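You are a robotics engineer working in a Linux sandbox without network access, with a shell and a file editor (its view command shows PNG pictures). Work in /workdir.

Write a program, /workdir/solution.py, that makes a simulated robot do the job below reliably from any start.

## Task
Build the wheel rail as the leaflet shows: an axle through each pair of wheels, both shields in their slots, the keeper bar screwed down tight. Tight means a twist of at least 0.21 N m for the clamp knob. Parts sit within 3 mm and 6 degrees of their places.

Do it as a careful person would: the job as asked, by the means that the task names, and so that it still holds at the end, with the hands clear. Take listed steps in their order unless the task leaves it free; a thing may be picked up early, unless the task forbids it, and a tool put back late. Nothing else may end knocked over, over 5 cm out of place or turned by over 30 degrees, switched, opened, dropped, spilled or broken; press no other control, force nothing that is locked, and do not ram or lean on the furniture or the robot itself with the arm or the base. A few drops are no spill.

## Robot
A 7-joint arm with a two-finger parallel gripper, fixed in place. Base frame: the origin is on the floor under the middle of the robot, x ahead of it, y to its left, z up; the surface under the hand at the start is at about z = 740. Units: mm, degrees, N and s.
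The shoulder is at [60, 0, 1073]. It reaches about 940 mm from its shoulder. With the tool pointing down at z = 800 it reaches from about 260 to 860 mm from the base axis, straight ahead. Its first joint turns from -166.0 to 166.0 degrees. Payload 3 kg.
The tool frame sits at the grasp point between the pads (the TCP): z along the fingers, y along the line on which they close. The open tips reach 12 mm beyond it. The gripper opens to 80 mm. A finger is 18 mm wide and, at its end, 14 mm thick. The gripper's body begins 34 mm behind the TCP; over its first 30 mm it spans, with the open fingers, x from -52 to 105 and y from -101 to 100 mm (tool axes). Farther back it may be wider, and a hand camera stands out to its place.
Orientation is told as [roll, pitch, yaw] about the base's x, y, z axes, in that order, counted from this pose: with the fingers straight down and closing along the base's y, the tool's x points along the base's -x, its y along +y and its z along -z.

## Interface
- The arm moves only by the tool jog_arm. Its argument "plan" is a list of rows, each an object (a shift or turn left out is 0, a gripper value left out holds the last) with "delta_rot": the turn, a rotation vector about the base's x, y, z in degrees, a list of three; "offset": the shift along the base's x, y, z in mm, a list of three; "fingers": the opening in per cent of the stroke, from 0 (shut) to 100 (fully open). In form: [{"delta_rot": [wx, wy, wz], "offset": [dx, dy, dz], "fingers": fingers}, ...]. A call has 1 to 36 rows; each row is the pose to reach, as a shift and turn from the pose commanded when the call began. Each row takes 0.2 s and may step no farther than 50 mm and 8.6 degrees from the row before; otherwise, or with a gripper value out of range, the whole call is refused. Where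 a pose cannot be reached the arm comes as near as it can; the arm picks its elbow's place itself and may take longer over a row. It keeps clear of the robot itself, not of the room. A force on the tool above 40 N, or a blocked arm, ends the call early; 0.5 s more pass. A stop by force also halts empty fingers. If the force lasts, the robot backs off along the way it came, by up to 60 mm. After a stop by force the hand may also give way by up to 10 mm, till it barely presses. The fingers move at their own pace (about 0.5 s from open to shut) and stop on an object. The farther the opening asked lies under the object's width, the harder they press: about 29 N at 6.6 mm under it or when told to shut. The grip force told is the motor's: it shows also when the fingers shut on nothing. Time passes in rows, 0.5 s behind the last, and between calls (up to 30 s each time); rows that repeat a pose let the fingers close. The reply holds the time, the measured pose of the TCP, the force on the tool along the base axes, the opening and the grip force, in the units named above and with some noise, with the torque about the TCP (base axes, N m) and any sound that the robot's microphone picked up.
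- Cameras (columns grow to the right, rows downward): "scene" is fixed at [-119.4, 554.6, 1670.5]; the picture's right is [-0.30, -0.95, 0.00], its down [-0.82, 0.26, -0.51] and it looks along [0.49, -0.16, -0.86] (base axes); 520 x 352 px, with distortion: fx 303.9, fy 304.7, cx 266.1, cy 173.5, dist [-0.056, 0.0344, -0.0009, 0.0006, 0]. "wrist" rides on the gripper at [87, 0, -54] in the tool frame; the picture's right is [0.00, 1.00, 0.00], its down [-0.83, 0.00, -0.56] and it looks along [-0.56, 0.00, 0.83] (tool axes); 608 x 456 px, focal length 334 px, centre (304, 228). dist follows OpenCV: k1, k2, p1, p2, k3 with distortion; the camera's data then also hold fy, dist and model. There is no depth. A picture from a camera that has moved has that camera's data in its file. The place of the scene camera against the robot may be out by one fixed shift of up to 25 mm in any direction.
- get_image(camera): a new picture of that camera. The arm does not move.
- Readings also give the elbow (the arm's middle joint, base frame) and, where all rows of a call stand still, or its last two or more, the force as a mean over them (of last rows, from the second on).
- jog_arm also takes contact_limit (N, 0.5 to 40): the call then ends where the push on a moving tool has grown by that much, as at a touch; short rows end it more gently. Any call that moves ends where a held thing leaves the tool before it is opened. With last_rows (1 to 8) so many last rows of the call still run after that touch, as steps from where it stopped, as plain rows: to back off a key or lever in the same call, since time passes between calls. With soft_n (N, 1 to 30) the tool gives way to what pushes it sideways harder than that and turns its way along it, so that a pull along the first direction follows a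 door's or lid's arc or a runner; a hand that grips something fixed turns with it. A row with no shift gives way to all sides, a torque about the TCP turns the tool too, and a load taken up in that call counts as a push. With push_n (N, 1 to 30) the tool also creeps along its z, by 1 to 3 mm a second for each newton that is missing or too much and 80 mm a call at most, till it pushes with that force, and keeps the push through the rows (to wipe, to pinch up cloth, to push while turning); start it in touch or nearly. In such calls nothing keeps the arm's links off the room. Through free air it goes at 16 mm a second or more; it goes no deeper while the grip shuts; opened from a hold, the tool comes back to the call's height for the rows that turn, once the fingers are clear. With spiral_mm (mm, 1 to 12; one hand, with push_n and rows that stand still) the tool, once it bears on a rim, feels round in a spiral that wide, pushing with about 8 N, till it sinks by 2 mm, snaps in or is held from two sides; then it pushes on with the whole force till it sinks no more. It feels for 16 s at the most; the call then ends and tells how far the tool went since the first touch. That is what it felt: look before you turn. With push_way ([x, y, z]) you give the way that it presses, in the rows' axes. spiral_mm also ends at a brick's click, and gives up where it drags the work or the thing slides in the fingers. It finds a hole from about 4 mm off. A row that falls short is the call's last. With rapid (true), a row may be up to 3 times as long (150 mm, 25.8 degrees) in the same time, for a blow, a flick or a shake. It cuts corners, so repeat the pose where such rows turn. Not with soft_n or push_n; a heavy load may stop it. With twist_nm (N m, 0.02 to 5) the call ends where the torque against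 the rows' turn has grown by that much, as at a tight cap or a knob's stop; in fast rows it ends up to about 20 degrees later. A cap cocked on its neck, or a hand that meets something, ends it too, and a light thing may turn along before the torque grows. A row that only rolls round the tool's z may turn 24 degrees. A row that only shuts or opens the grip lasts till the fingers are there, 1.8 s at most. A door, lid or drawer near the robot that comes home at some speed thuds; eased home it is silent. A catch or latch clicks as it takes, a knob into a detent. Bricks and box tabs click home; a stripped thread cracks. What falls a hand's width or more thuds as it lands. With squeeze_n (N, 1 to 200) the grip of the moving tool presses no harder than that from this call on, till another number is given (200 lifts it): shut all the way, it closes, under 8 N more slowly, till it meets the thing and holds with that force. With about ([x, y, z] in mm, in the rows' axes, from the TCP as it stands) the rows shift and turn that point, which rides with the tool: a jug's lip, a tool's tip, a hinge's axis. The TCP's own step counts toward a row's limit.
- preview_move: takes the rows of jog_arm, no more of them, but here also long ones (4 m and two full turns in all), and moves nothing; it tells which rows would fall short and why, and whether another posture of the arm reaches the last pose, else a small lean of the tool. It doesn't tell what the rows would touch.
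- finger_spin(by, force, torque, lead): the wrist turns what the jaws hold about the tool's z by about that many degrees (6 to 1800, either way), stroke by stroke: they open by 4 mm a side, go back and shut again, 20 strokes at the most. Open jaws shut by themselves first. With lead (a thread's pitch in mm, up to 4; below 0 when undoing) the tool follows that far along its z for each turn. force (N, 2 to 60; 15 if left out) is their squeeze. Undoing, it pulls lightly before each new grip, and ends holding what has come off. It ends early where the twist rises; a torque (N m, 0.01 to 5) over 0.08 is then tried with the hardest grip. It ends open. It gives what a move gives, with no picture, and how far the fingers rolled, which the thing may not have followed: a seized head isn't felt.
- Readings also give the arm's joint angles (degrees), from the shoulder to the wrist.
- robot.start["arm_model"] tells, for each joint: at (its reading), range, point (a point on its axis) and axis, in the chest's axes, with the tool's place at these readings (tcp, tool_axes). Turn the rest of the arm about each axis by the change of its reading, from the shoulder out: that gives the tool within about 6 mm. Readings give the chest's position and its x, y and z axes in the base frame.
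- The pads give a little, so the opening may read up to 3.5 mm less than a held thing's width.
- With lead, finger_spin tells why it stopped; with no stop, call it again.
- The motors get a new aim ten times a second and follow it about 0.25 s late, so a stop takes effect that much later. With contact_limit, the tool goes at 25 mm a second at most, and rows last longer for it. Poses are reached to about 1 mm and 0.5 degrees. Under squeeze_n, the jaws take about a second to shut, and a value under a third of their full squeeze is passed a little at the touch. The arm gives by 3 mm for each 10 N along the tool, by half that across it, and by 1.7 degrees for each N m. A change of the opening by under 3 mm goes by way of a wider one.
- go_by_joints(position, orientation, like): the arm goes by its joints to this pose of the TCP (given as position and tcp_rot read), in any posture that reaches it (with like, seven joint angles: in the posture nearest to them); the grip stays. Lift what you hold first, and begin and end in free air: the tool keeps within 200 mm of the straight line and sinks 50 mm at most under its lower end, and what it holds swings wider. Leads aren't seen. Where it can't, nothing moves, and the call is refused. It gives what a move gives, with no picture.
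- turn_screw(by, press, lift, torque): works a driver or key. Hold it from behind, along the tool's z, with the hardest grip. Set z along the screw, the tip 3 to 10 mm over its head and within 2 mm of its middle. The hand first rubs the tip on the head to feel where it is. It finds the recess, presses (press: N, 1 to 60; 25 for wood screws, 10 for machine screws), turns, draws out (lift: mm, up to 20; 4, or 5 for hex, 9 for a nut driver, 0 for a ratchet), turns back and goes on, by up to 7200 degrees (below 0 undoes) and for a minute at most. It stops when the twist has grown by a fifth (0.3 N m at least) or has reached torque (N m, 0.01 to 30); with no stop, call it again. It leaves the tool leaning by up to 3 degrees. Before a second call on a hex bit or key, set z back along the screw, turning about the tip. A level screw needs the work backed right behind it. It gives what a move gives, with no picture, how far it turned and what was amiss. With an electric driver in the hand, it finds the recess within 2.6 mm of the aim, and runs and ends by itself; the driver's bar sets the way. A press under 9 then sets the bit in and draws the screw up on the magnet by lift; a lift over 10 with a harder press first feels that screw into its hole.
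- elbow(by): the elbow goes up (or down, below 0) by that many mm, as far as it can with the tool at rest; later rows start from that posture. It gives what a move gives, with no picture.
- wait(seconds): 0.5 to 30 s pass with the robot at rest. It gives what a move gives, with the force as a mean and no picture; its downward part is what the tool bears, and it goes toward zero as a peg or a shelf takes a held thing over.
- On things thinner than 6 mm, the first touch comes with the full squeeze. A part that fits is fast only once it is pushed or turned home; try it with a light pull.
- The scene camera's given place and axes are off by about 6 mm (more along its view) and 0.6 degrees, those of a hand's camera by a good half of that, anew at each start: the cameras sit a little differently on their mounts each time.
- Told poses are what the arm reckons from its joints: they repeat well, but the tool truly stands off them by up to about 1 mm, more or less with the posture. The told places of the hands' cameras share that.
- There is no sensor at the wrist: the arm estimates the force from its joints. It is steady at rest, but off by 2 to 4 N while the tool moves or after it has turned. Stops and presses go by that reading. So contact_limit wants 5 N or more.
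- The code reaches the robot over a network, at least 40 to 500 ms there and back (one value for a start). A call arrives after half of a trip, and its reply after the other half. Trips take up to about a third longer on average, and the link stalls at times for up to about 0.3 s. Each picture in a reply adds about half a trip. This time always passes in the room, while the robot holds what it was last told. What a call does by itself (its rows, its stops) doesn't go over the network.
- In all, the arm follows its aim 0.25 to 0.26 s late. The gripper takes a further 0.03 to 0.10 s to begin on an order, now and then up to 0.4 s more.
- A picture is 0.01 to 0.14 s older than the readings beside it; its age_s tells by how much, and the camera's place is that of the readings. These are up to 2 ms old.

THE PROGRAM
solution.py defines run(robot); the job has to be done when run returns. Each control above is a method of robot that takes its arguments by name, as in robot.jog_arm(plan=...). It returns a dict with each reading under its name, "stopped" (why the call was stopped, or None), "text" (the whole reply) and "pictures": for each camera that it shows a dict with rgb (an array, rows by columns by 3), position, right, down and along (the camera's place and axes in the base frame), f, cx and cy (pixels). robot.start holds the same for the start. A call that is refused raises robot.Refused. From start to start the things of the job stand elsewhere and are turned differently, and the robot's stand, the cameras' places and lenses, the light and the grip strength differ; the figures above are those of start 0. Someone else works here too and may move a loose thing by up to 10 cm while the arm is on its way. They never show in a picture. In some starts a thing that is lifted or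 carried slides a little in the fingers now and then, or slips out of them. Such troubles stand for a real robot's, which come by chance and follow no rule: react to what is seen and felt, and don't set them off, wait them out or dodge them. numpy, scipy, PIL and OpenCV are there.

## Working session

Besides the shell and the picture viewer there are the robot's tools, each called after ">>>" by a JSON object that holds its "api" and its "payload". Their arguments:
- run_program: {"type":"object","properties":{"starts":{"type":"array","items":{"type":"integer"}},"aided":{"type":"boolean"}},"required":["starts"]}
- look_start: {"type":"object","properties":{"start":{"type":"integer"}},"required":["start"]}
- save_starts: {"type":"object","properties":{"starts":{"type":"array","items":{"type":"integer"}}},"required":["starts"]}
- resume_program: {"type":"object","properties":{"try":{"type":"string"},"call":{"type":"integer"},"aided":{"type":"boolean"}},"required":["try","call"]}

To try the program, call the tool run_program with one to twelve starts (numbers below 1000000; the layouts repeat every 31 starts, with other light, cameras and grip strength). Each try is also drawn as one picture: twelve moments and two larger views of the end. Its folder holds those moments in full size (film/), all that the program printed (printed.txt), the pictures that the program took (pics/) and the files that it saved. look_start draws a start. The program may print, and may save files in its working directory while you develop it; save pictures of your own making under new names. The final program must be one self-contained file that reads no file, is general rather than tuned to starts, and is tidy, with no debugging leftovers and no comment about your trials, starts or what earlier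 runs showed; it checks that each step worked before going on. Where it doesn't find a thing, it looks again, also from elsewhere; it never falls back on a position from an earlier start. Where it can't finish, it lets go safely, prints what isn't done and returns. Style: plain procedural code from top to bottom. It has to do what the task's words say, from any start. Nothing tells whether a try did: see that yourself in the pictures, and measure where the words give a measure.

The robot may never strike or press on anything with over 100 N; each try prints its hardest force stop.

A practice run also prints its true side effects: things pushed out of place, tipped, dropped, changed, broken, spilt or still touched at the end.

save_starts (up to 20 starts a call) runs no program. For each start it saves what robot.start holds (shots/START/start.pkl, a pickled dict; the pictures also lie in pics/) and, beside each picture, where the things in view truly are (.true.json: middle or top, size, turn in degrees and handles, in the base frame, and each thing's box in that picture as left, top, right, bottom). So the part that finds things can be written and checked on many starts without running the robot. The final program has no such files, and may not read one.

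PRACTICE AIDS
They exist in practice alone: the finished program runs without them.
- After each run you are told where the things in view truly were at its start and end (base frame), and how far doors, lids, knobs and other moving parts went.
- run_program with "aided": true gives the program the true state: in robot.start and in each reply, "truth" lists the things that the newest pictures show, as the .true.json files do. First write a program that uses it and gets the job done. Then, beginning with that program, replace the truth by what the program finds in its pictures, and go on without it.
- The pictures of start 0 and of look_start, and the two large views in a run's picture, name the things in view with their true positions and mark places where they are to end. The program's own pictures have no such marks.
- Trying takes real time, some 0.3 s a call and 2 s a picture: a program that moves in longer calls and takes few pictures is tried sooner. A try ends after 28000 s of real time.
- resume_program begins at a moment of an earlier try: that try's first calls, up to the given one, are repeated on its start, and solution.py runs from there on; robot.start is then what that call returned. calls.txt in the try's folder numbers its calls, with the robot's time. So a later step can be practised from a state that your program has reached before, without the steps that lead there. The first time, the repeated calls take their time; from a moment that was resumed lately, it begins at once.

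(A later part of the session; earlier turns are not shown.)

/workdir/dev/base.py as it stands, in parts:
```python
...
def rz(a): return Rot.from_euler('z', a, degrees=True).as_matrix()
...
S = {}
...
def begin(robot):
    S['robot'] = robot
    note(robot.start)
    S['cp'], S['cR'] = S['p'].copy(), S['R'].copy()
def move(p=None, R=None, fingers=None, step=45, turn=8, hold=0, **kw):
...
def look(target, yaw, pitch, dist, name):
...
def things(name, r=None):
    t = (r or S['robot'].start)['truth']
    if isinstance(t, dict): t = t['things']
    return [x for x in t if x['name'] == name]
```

>>> {"api": "run_program", "payload": {"starts": [2], "aided": true}}

```text
start 2: the program ran to its end; ended at 5 s after 6 calls; force stops 0; side effects: none; picture: runs/005_start2/film.png
truly, at the start (base frame, mm): wheel rail frame middle [524.0, 416.0, 764.0], turned 140.0 degrees; rail wheel middle [120.0, 554.0, 779.0], turned -45.0 degrees; rail wheel middle [182.0, 492.0, 779.0], turned -45.0 degrees; rail wheel middle [164.0, 598.0, 779.0], turned -45.0 degrees; rail wheel middle [226.0, 536.0, 779.0], turned -45.0 degrees; rail wheel middle [207.0, 642.0, 779.0], turned -45.0 degrees; rail wheel middle [270.0, 580.0, 779.0], turned -45.0 degrees; rail wheel middle [251.0, 686.0, 779.0], turned -45.0 degrees; rail wheel middle [313.0, 624.0, 779.0], turned -45.0 degrees; steel axle middle [762.0, 260.0, 766.0], turned -58.0 degrees; steel axle middle [785.0, 223.0, 766.0], turned -58.0 degrees; steel axle middle [809.0, 186.0, 766.0], turned -58.0 degrees; steel axle middle [832.0, 148.0, 766.0], turned -58.0 degrees; side shield middle [329.0, 270.0, 768.0], turned -42.0 degrees; side shield middle [357.0, 301.0, 768.0], turned -42.0 degrees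; keeper bar middle [386.0, 334.0, 764.0], turned -42.0 degrees
truly, at the end (base frame, mm): wheel rail frame middle [524.0, 416.0, 764.0], turned 140.0 degrees; rail wheel middle [120.0, 554.0, 779.0], turned -45.0 degrees; rail wheel middle [182.0, 492.0, 779.0], turned -45.0 degrees; rail wheel middle [164.0, 598.0, 779.0], turned -45.0 degrees; rail wheel middle [226.0, 536.0, 779.0], turned -45.0 degrees; rail wheel middle [207.0, 642.0, 779.0], turned -45.0 degrees; rail wheel middle [270.0, 580.0, 779.0], turned -45.0 degrees; rail wheel middle [251.0, 686.0, 779.0], turned -45.0 degrees; rail wheel middle [313.0, 624.0, 779.0], turned -45.0 degrees; steel axle middle [762.0, 260.0, 766.0], turned -58.0 degrees; steel axle middle [785.0, 223.0, 766.0], turned -58.0 degrees; steel axle middle [809.0, 186.0, 766.0], turned -58.0 degrees; steel axle middle [832.0, 148.0, 766.0], turned -58.0 degrees; side shield middle [329.0, 270.0, 768.0], turned -42.0 degrees; side shield middle [357.0, 301.0, 768.0], turned -42.0 degrees; keeper bar middle [386.0, 334.0, 764.0], turned -42.0 degrees
leaf0 [ 556.8  448.8 1085.5] [ 0.4 -0.5  0.4] [50.7, 11.2, -9.3, 108.3, 4.7, 40.9, -6.1]
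frame0 [ 557.8  449.8 1013.1] [-0.4 -0.3  0.6] [49.6, 40.5, -11.2, 65.6, 5.4, 94.5, -5.8]
dict_keys(['stopped', 'text', 'taken', 'truth', 'pictures']) taken
```

```bash
cd /workdir; ls runs/005_start2; cat > dev/show.py <<'E'
import sys,pickle,cv2,numpy as np
# show.py out scale cols files...
out,sc,cols=sys.argv[1],float(sys.argv[2]),int(sys.argv[3])
ims=[]
for f in sys.argv[4:]:
    crop=None
    if ':' in f: f,c=f.split(':'); crop=[int(x) for x in c.split(',')]
    im=pickle.load(open(f,'rb'))['pic']['rgb'][:,:,::-1] if f.endswith('pkl') else cv2.imread(f)
    if 'scene' not in f and 'film' not in f: im=im[::-1,::-1]
    if crop: im=im[crop[1]:crop[3],crop[0]:crop[2]]
    im=cv2.resize(np.ascontiguousarray(im),None,fx=sc,fy=sc,interpolation=cv2.INTER_CUBIC if sc>=1 else cv2.INTER_AREA)
    cv2.putText(im,f.split('/')[-1][:-4],(4,14),0,.5,(0,255,255),1)
    ims.append(im)
h=max(i.shape[0] for i in ims);w=max(i.shape[1] for i in ims)
ims=[cv2.copyMakeBorder(i,0,h-i.shape[0],0,w-i.shape[1],0) for i in ims]
while len(ims)%cols: ims.append(ims[0]*0)
cv2.imwrite('view/'+out+'.png',np.vstack([np.hstack(ims[i:i+cols]) for i in range(0,len(ims),cols)]))
E
python3 dev/show.py a 1.8 1 runs/005_start2/leaf0.pkl runs/005_start2/frame0.pkl
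```

```text
calls.txt
film
film.png
frame0.pkl
leaf0.pkl
pics
printed.txt
solution.py
```

View /workdir/view/a.png

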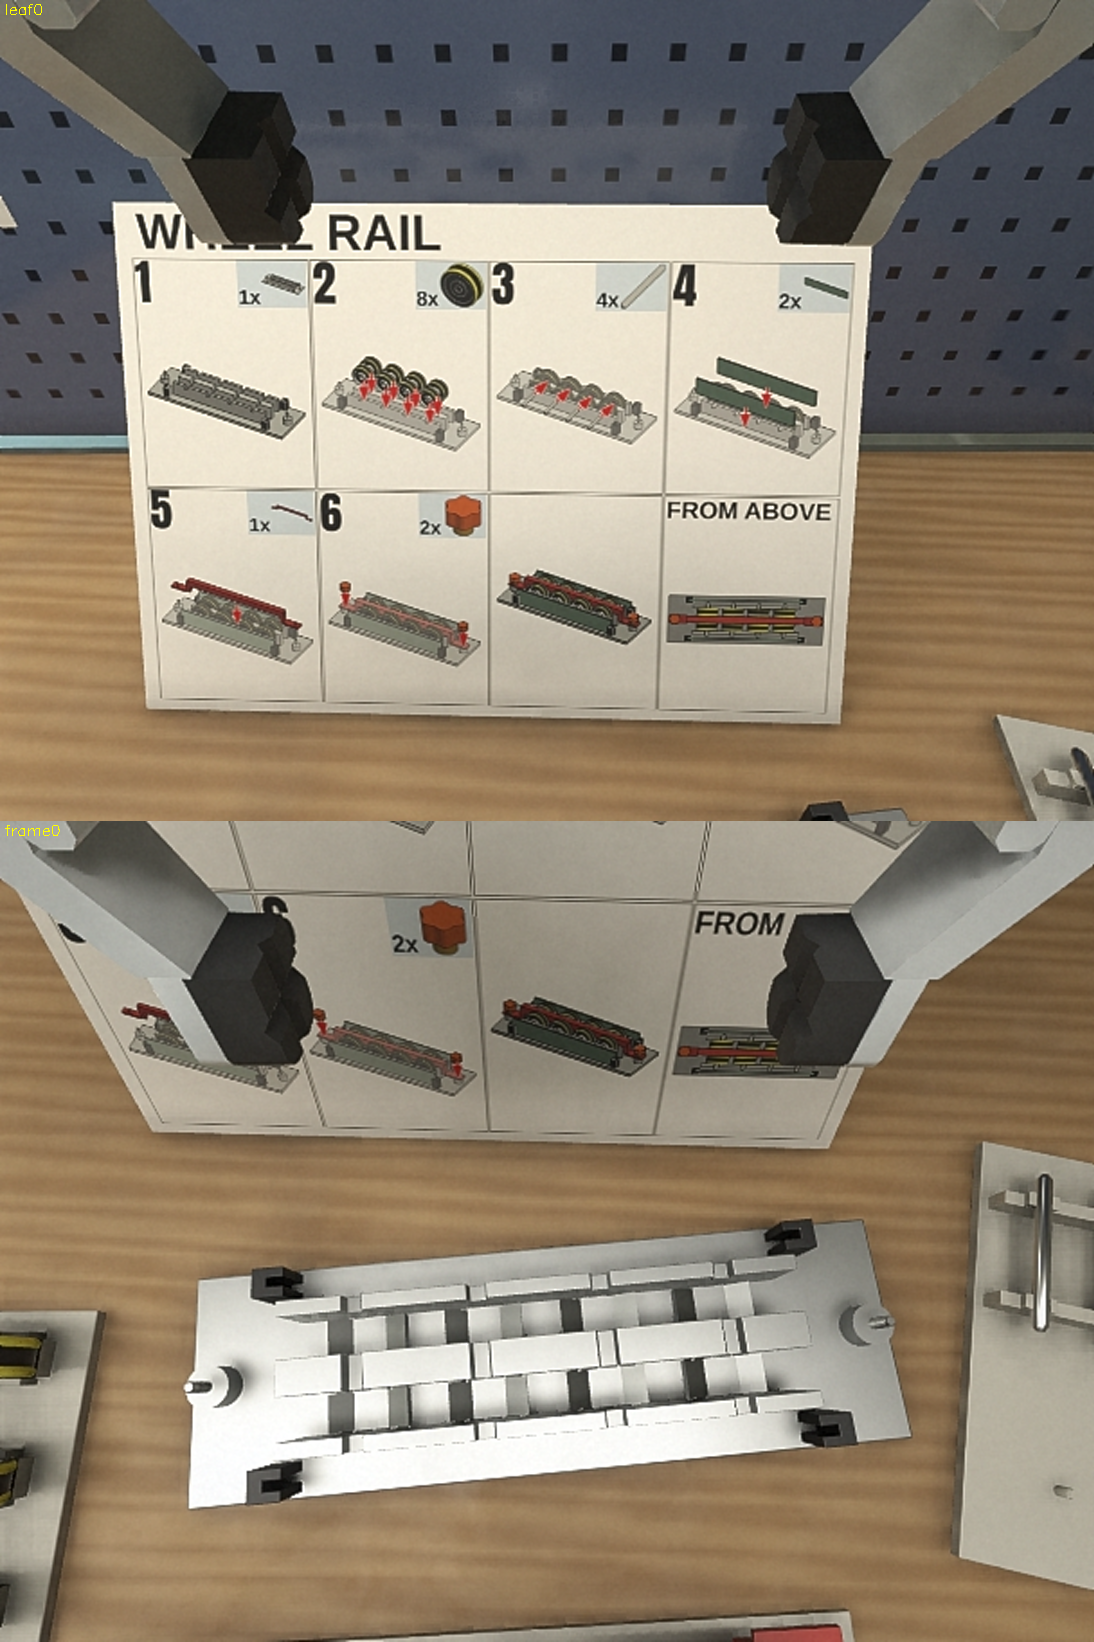

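```bash
cd /workdir; cat dev/base.py > solution.py; cat >> solution.py <<'E'
def run(robot):
    begin(robot)
    f = things('wheel rail frame')[0]
    c = np.array(f['centre'])
    F = rz(-40); u = F[:,0]; n = F[:,1]
    r = move(S['cp'] + [0, 0, 30])
    L = c + n * 175 + [0, 0, 80]
    look(L - u*70 + [0,0,40], 45, -15, 190, 'leaf1')
    look(L + u*70 + [0,0,40], 45, -15, 190, 'leaf2')
    look(L + u*70 - n*30 - [0,0,30], 45, -15, 180, 'leaf3')
    look(c, 50, 0, 260, 'f0')
    look(c - u*120, 50, -10, 170, 'f1')
    look(c - u*120, 50, 18, 170, 'f2')
    look(c, 50, 18, 170, 'f3')
    look(c + u*120, 50, 18, 170, 'f4')
    look(c + u*120, 50, -10, 170, 'f5')
    look(c + u*100, 50, -35, 200, 'f6')
    look(c + u*100, 50, 0, 250, 'f7')
    look(c + u*130, 110, 0, 250, 'f8')
    look(c + u*130, 140, -10, 180, 'f9')
    move(S['cp'] + [0, 0, 100])
    a = np.mean([x['centre'] for x in things('steel axle')], 0)
    look(a, 32, 0, 220, 'a0')
    look(a, 32, 15, 180, 'a1')
    look(a, 32, -30, 180, 'a2')
    move(S['cp'] + [0, 0, 60])
    look(a, -58, -15, 200, 'a3')
    move(S['cp'] + [0, 0, 100])
    k = np.array(things('keeper bar')[0]['centre'])
    look([560,100,750], 48, 0, 280, 'k0')
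    look(k+u*130-n*40, 48, 0, 200, 'b0')
    look(k+u*130-n*40, 48, -30, 200, 'b1')
    look(k+u*130-n*40, 48, 20, 200, 'b2')
    look(k+u*130-n*40, 138, -10, 200, 'b3')
    look(k-n*40, 48, 10, 300, 'b4')
    w = np.mean([x['centre'] for x in things('rail wheel')], 0)
    look(w, 45, 10, 300, 'w0')
    w1 = things('rail wheel')[1]['centre']
    look(w1, 45, -30, 180, 'w1')
    look(w1, 45, 20, 180, 'w2')
    look(w1, 135, -10, 180, 'w3')
E
cat > dev/run_note.txt <<'E'
E
```

```text
(no output)
```

>>> {"api": "run_program", "payload": {"starts": [2], "aided": true}}

```text
start 2: the program ran to its end; ended at 67 s after 58 calls; force stops 0; side effects: none; picture: runs/006_start2/film.png
truly, at the start (base frame, mm): wheel rail frame middle [524.0, 416.0, 764.0], turned 140.0 degrees; rail wheel middle [120.0, 554.0, 779.0], turned -45.0 degrees; rail wheel middle [182.0, 492.0, 779.0], turned -45.0 degrees; rail wheel middle [164.0, 598.0, 779.0], turned -45.0 degrees; rail wheel middle [226.0, 536.0, 779.0], turned -45.0 degrees; rail wheel middle [207.0, 642.0, 779.0], turned -45.0 degrees; rail wheel middle [270.0, 580.0, 779.0], turned -45.0 degrees; rail wheel middle [251.0, 686.0, 779.0], turned -45.0 degrees; rail wheel middle [313.0, 624.0, 779.0], turned -45.0 degrees; steel axle middle [762.0, 260.0, 766.0], turned -58.0 degrees; steel axle middle [785.0, 223.0, 766.0], turned -58.0 degrees; steel axle middle [809.0, 186.0, 766.0], turned -58.0 degrees; steel axle middle [832.0, 148.0, 766.0], turned -58.0 degrees; side shield middle [329.0, 270.0, 768.0], turned -42.0 degrees; side shield middle [357.0, 301.0, 768.0], turned -42.0 degrees; keeper bar middle [386.0, 334.0, 764.0], turned -42.0 degrees
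truly, at the end (base frame, mm): wheel rail frame middle [524.0, 416.0, 764.0], turned 140.0 degrees; rail wheel middle [120.0, 554.0, 779.0], turned -45.0 degrees; rail wheel middle [182.0, 492.0, 779.0], turned -45.0 degrees; rail wheel middle [164.0, 598.0, 779.0], turned -45.0 degrees; rail wheel middle [226.0, 536.0, 779.0], turned -45.0 degrees; rail wheel middle [207.0, 642.0, 779.0], turned -45.0 degrees; rail wheel middle [270.0, 580.0, 779.0], turned -45.0 degrees; rail wheel middle [251.0, 686.0, 779.0], turned -45.0 degrees; rail wheel middle [313.0, 624.0, 779.0], turned -45.0 degrees; steel axle middle [762.0, 260.0, 766.0], turned -58.0 degrees; steel axle middle [785.0, 223.0, 766.0], turned -58.0 degrees; steel axle middle [809.0, 186.0, 766.0], turned -58.0 degrees; steel axle middle [832.0, 148.0, 766.0], turned -58.0 degrees; side shield middle [329.0, 270.0, 768.0], turned -42.0 degrees; side shield middle [357.0, 301.0, 768.0], turned -42.0 degrees; keeper bar middle [386.0, 334.0, 764.0], turned -42.0 degrees
leaf1 [ 570.   582.2 1004.7] [ 0.4 -0.1  0.2] [50.9, 36.8, -2.6, 79.2, 0.7, 49.3, 3.5]
leaf2 [ 677.3  492.2 1004.7] [-0.7  0.8  0. ] [39.8, 40.1, -2.1, 73.7, 3.8, 51.3, -8.6]
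leaf3 [662.3 473.6 926.8] [-0.6  1.   0.5] [39.2, 40.3, -1.4, 85.2, 4.1, 39.6, -9.6]
f0 [515.4 405.8 949.9] [ 0.8 -0.5 -0.2] [42.3, 18.4, -0.7, 112.6, 0.0, 48.9, -8.0]
f1 [434.1 495.6 869. ] [ 0.4  0.5 -0.2] [52.8, 25.4, 0.1, 119.2, -0.9, 25.6, 4.1]
f2 [465.6 533.1 855.2] [ 0.  -0.5  0.2] [51.8, 46.9, 1.0, 77.5, 0.0, 73.8, 2.7]
f3 [557.5 455.9 855.2] [-0.1  0.3  0.2] [43.9, 48.0, -1.1, 75.6, -1.3, 74.5, -6.5]
f4 [649.4 378.8 855.2] [-0.5 -0.2 -0.8] [36.0, 53.7, -3.1, 65.7, -2.4, 78.2, -15.4]
f5 [618.  341.3 869. ] [0.3 0.3 0. ] [31.2, 29.8, 0.1, 111.3, 6.3, 29.6, -24.2]
f6 [557.7 300.5 876.5] [ 0.2 -0.1 -0.2] [-11.5, 28.4, 45.7, 137.9, 27.3, -13.1, -53.9]
f7 [594.5 344.5 940.6] [ 0.7 -0.5 -0.1] [32.9, 23.3, -0.1, 106.6, -0.4, 50.2, -16.8]
f8 [626.8 323.5 940.6] [0.3 0.5 0.2] [21.6, 26.2, 9.1, 102.3, -5.4, 51.8, -76.8]
f9 [625.3 331.  877.4] [ 0.3 -0.3  0.3] [12.6, 35.0, 17.9, 99.5, -1.0, 50.5, -111.5]
a0 [798.8 205.4 915. ] [0.1 0.4 0.3] [19.4, 50.8, -6.2, 64.3, 5.3, 65.3, -18.2]
a1 [836.  228.6 869.7] [-21.8 -13.5  26.6] [18.1, 71.4, -6.0, 28.6, 4.0, 86.0, -16.6]
a2 [762.4 182.6 871.8] [-22.5 -13.5  27. ] [-9.1, 34.8, 28.1, 114.6, 32.5, -3.5, -55.5]
a3 [784.1 224.8 894.6] [-21.8 -14.   26.2] [60.9, 56.3, -54.8, 84.1, 24.0, 53.8, 68.4]
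k0 [545.9  84.4 954.3] [-22.  -13.7  26.5] [70.4, -19.0, -64.1, 144.8, -18.1, 38.3, -27.8]
b0 [466.4 227.1 894.5] [-22.  -13.6  26.1] [79.1, -9.2, -52.9, 153.9, -10.0, 23.7, -13.0]
b1 [421.9 177.6 881.9] [-22.1 -13.   26.5] [88.4, -47.0, -95.4, 161.6, -122.5, 14.1, 55.5]
b2 [495.9 259.8 883.3] [-21.8 -13.7  26.2] [136.2, -36.5, -101.9, 129.4, -43.4, 63.6, 14.8]
b3 [469.5 211.1 894.2] [-21.4 -14.3  26.7] [110.9, -66.3, -89.1, 139.2, -54.0, 67.5, -77.2]
b4 [367.2 311.1 988.4] [-21.9 -13.3  25.7] [107.5, -35.6, -58.8, 145.3, -34.5, 61.4, 25.6]
w0 [ 224.   596.3 1003.4] [-21.6 -14.6  26.6] [129.7, 20.6, -58.8, 109.0, 20.3, 62.8, 17.5]
w1 [153.1 463.1 884.8] [-22.5 -13.2  27. ] [-6.8, -31.6, 84.9, 152.7, -74.9, -7.5, 118.4]
w2 [220.8 530.8 878.3] [-22.7 -13.6  26.7] [-64.4, -21.8, 136.6, 121.2, 24.6, 55.6, 11.7]
w3 [183.5 490.5 892.4] [-22.  -13.4  26.7] [-66.7, -2.4, 143.4, 143.9, 37.1, 29.1, -90.0]
```

```bash
cd /workdir; R=runs/006_start2; python3 dev/show.py a 1.3 2 $R/leaf1.pkl $R/leaf2.pkl $R/leaf3.pkl $R/f0.pkl;  python3 dev/show.py b 1.5 2 $R/f{1,2,3,4,5,6,8,9}.pkl:0,130,608,456
```

```text
(no output)
```

View /workdir/view/a.png

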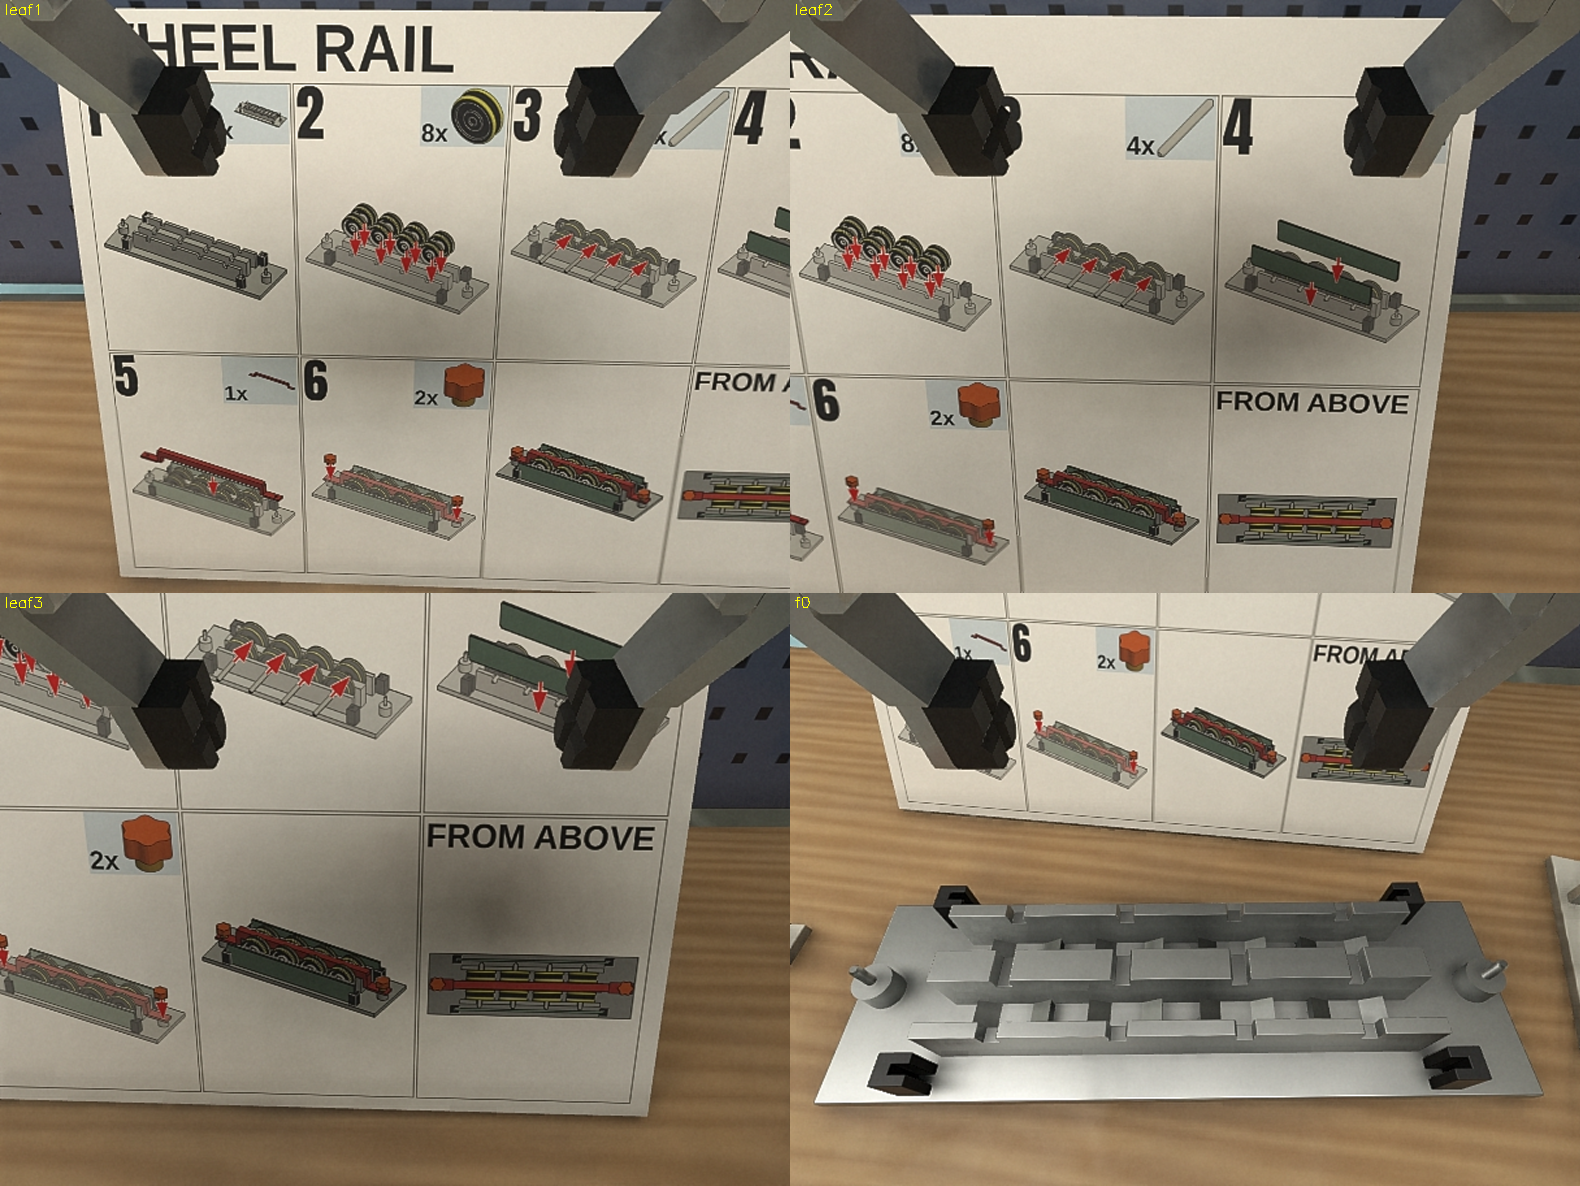

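View /workdir/view/b.png

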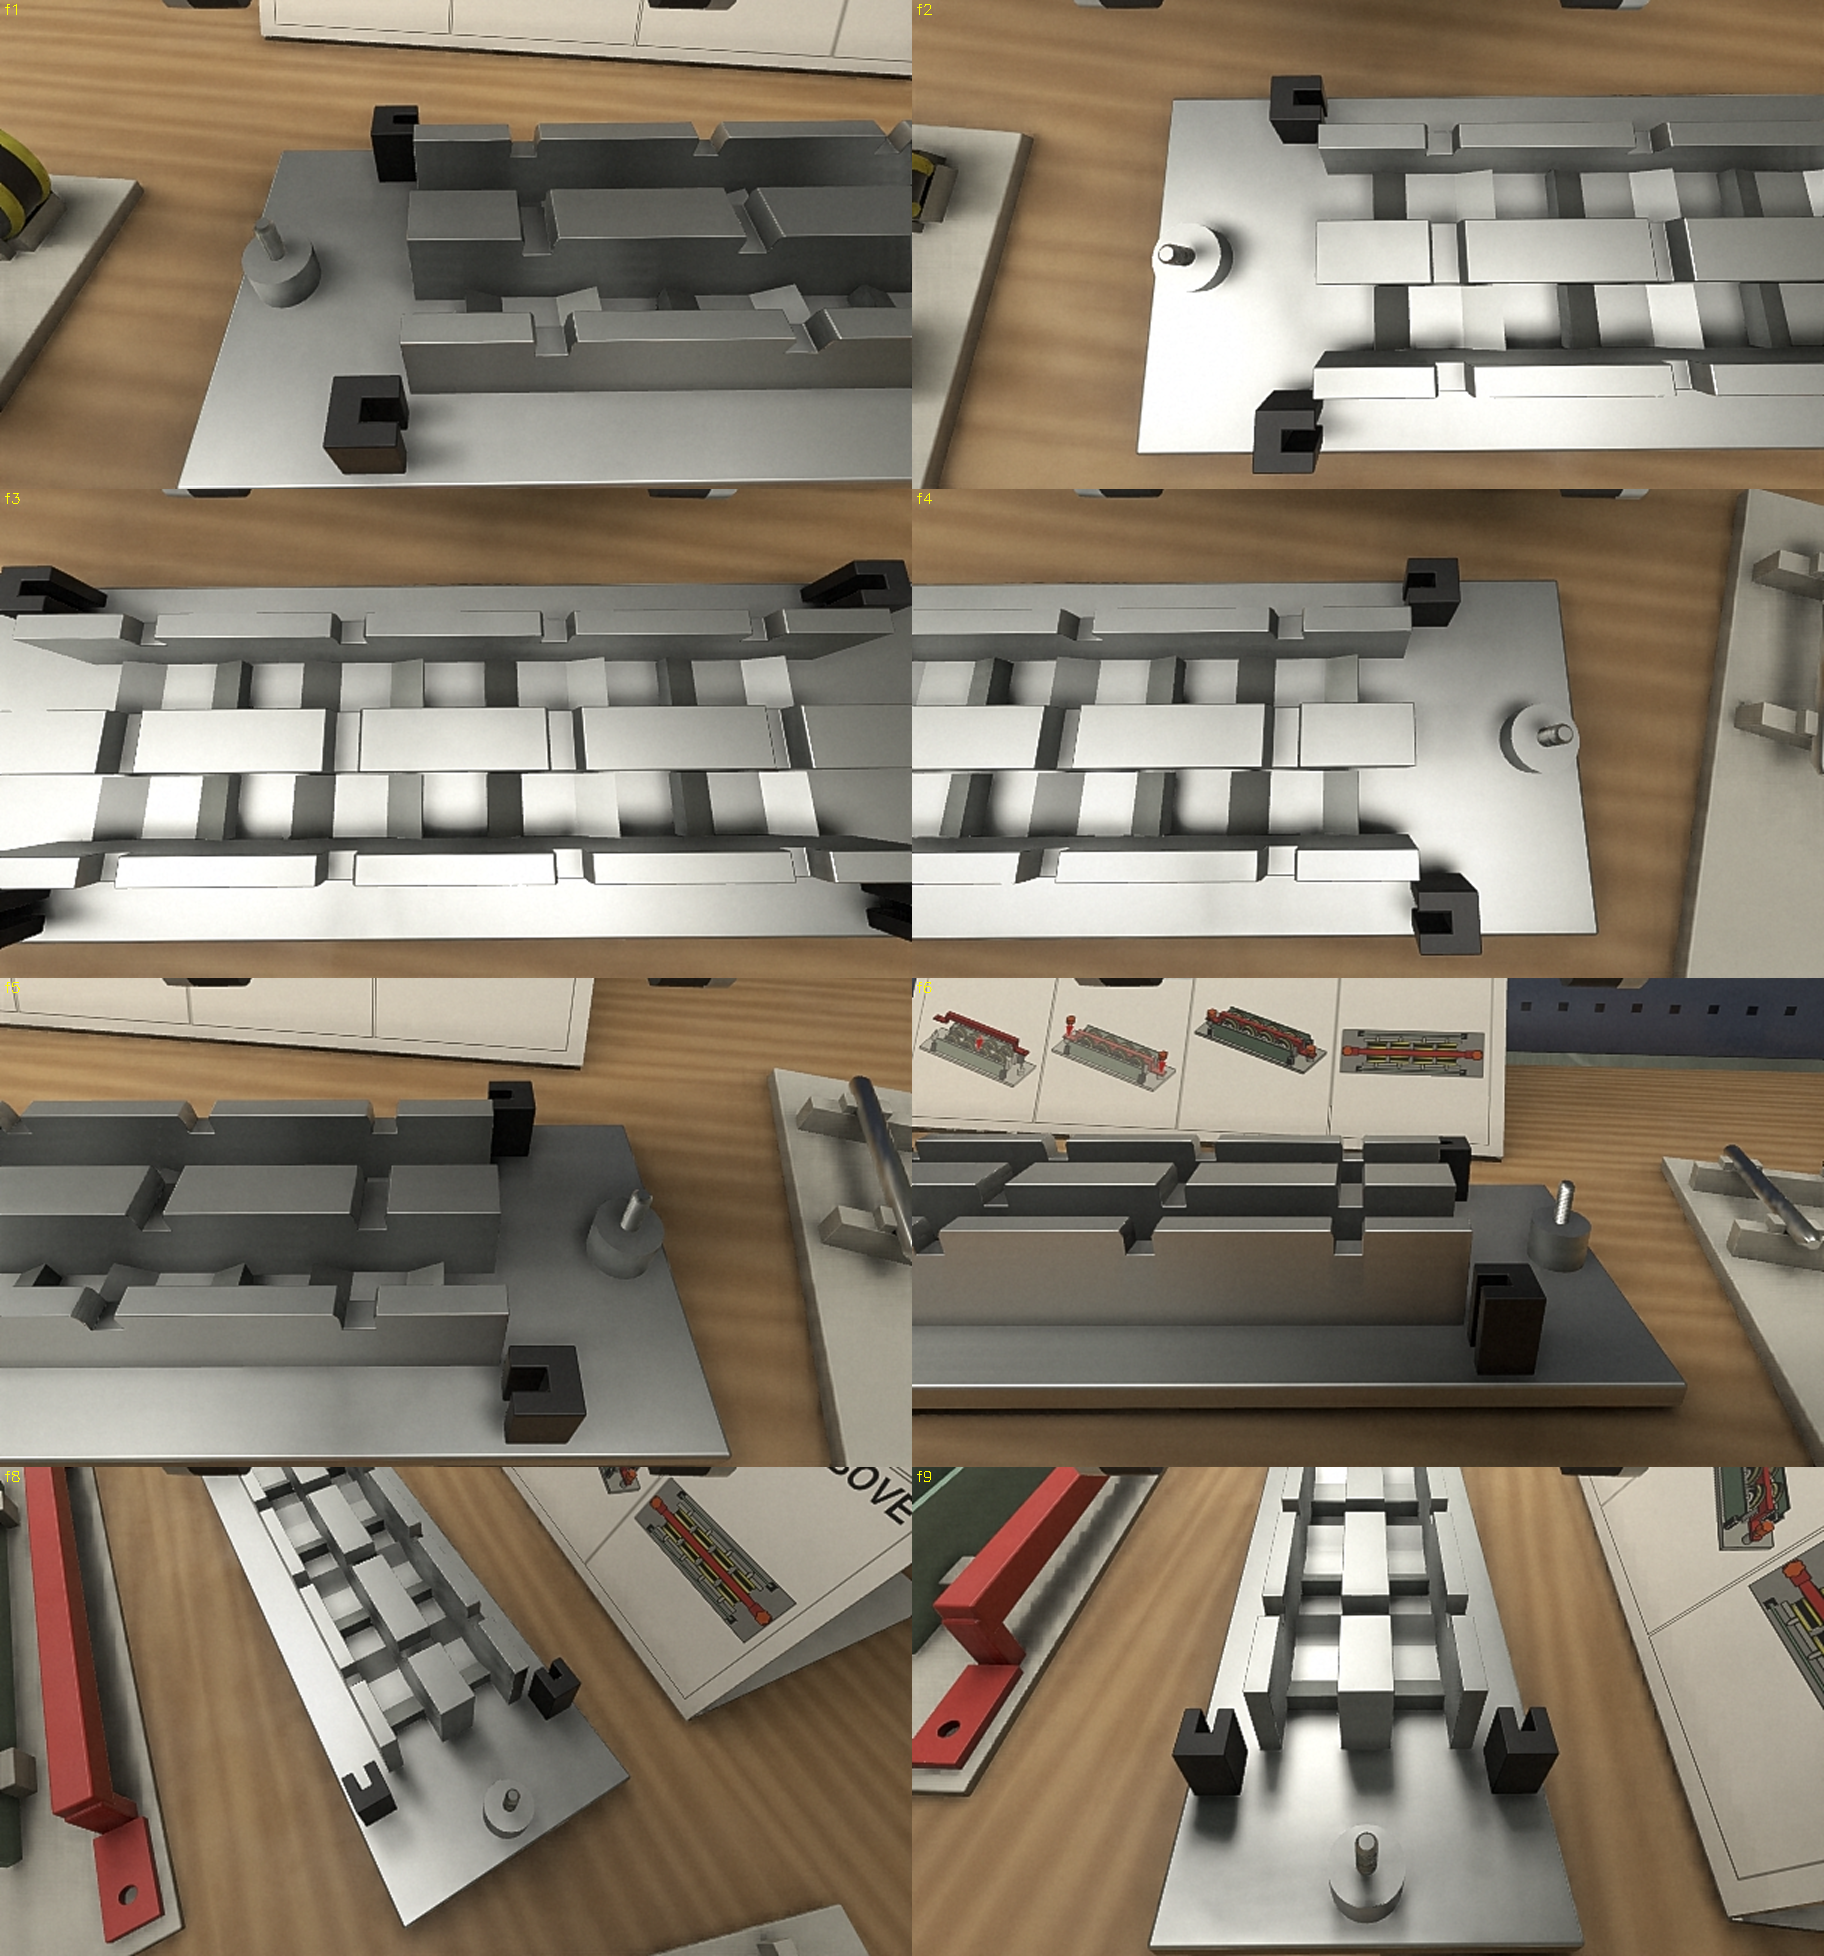

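```bash
cd /workdir; R=runs/006_start2; python3 dev/show.py a 1.3 2 $R/{a0,a1,a2,a3,k0,b4}.pkl:0,100,608,456;  python3 dev/show.py b 1.3 2 $R/{b0,b1,b2,b3,w0,w1,w2,w3}.pkl:0,100,608,456
```

```text
(no output)
```

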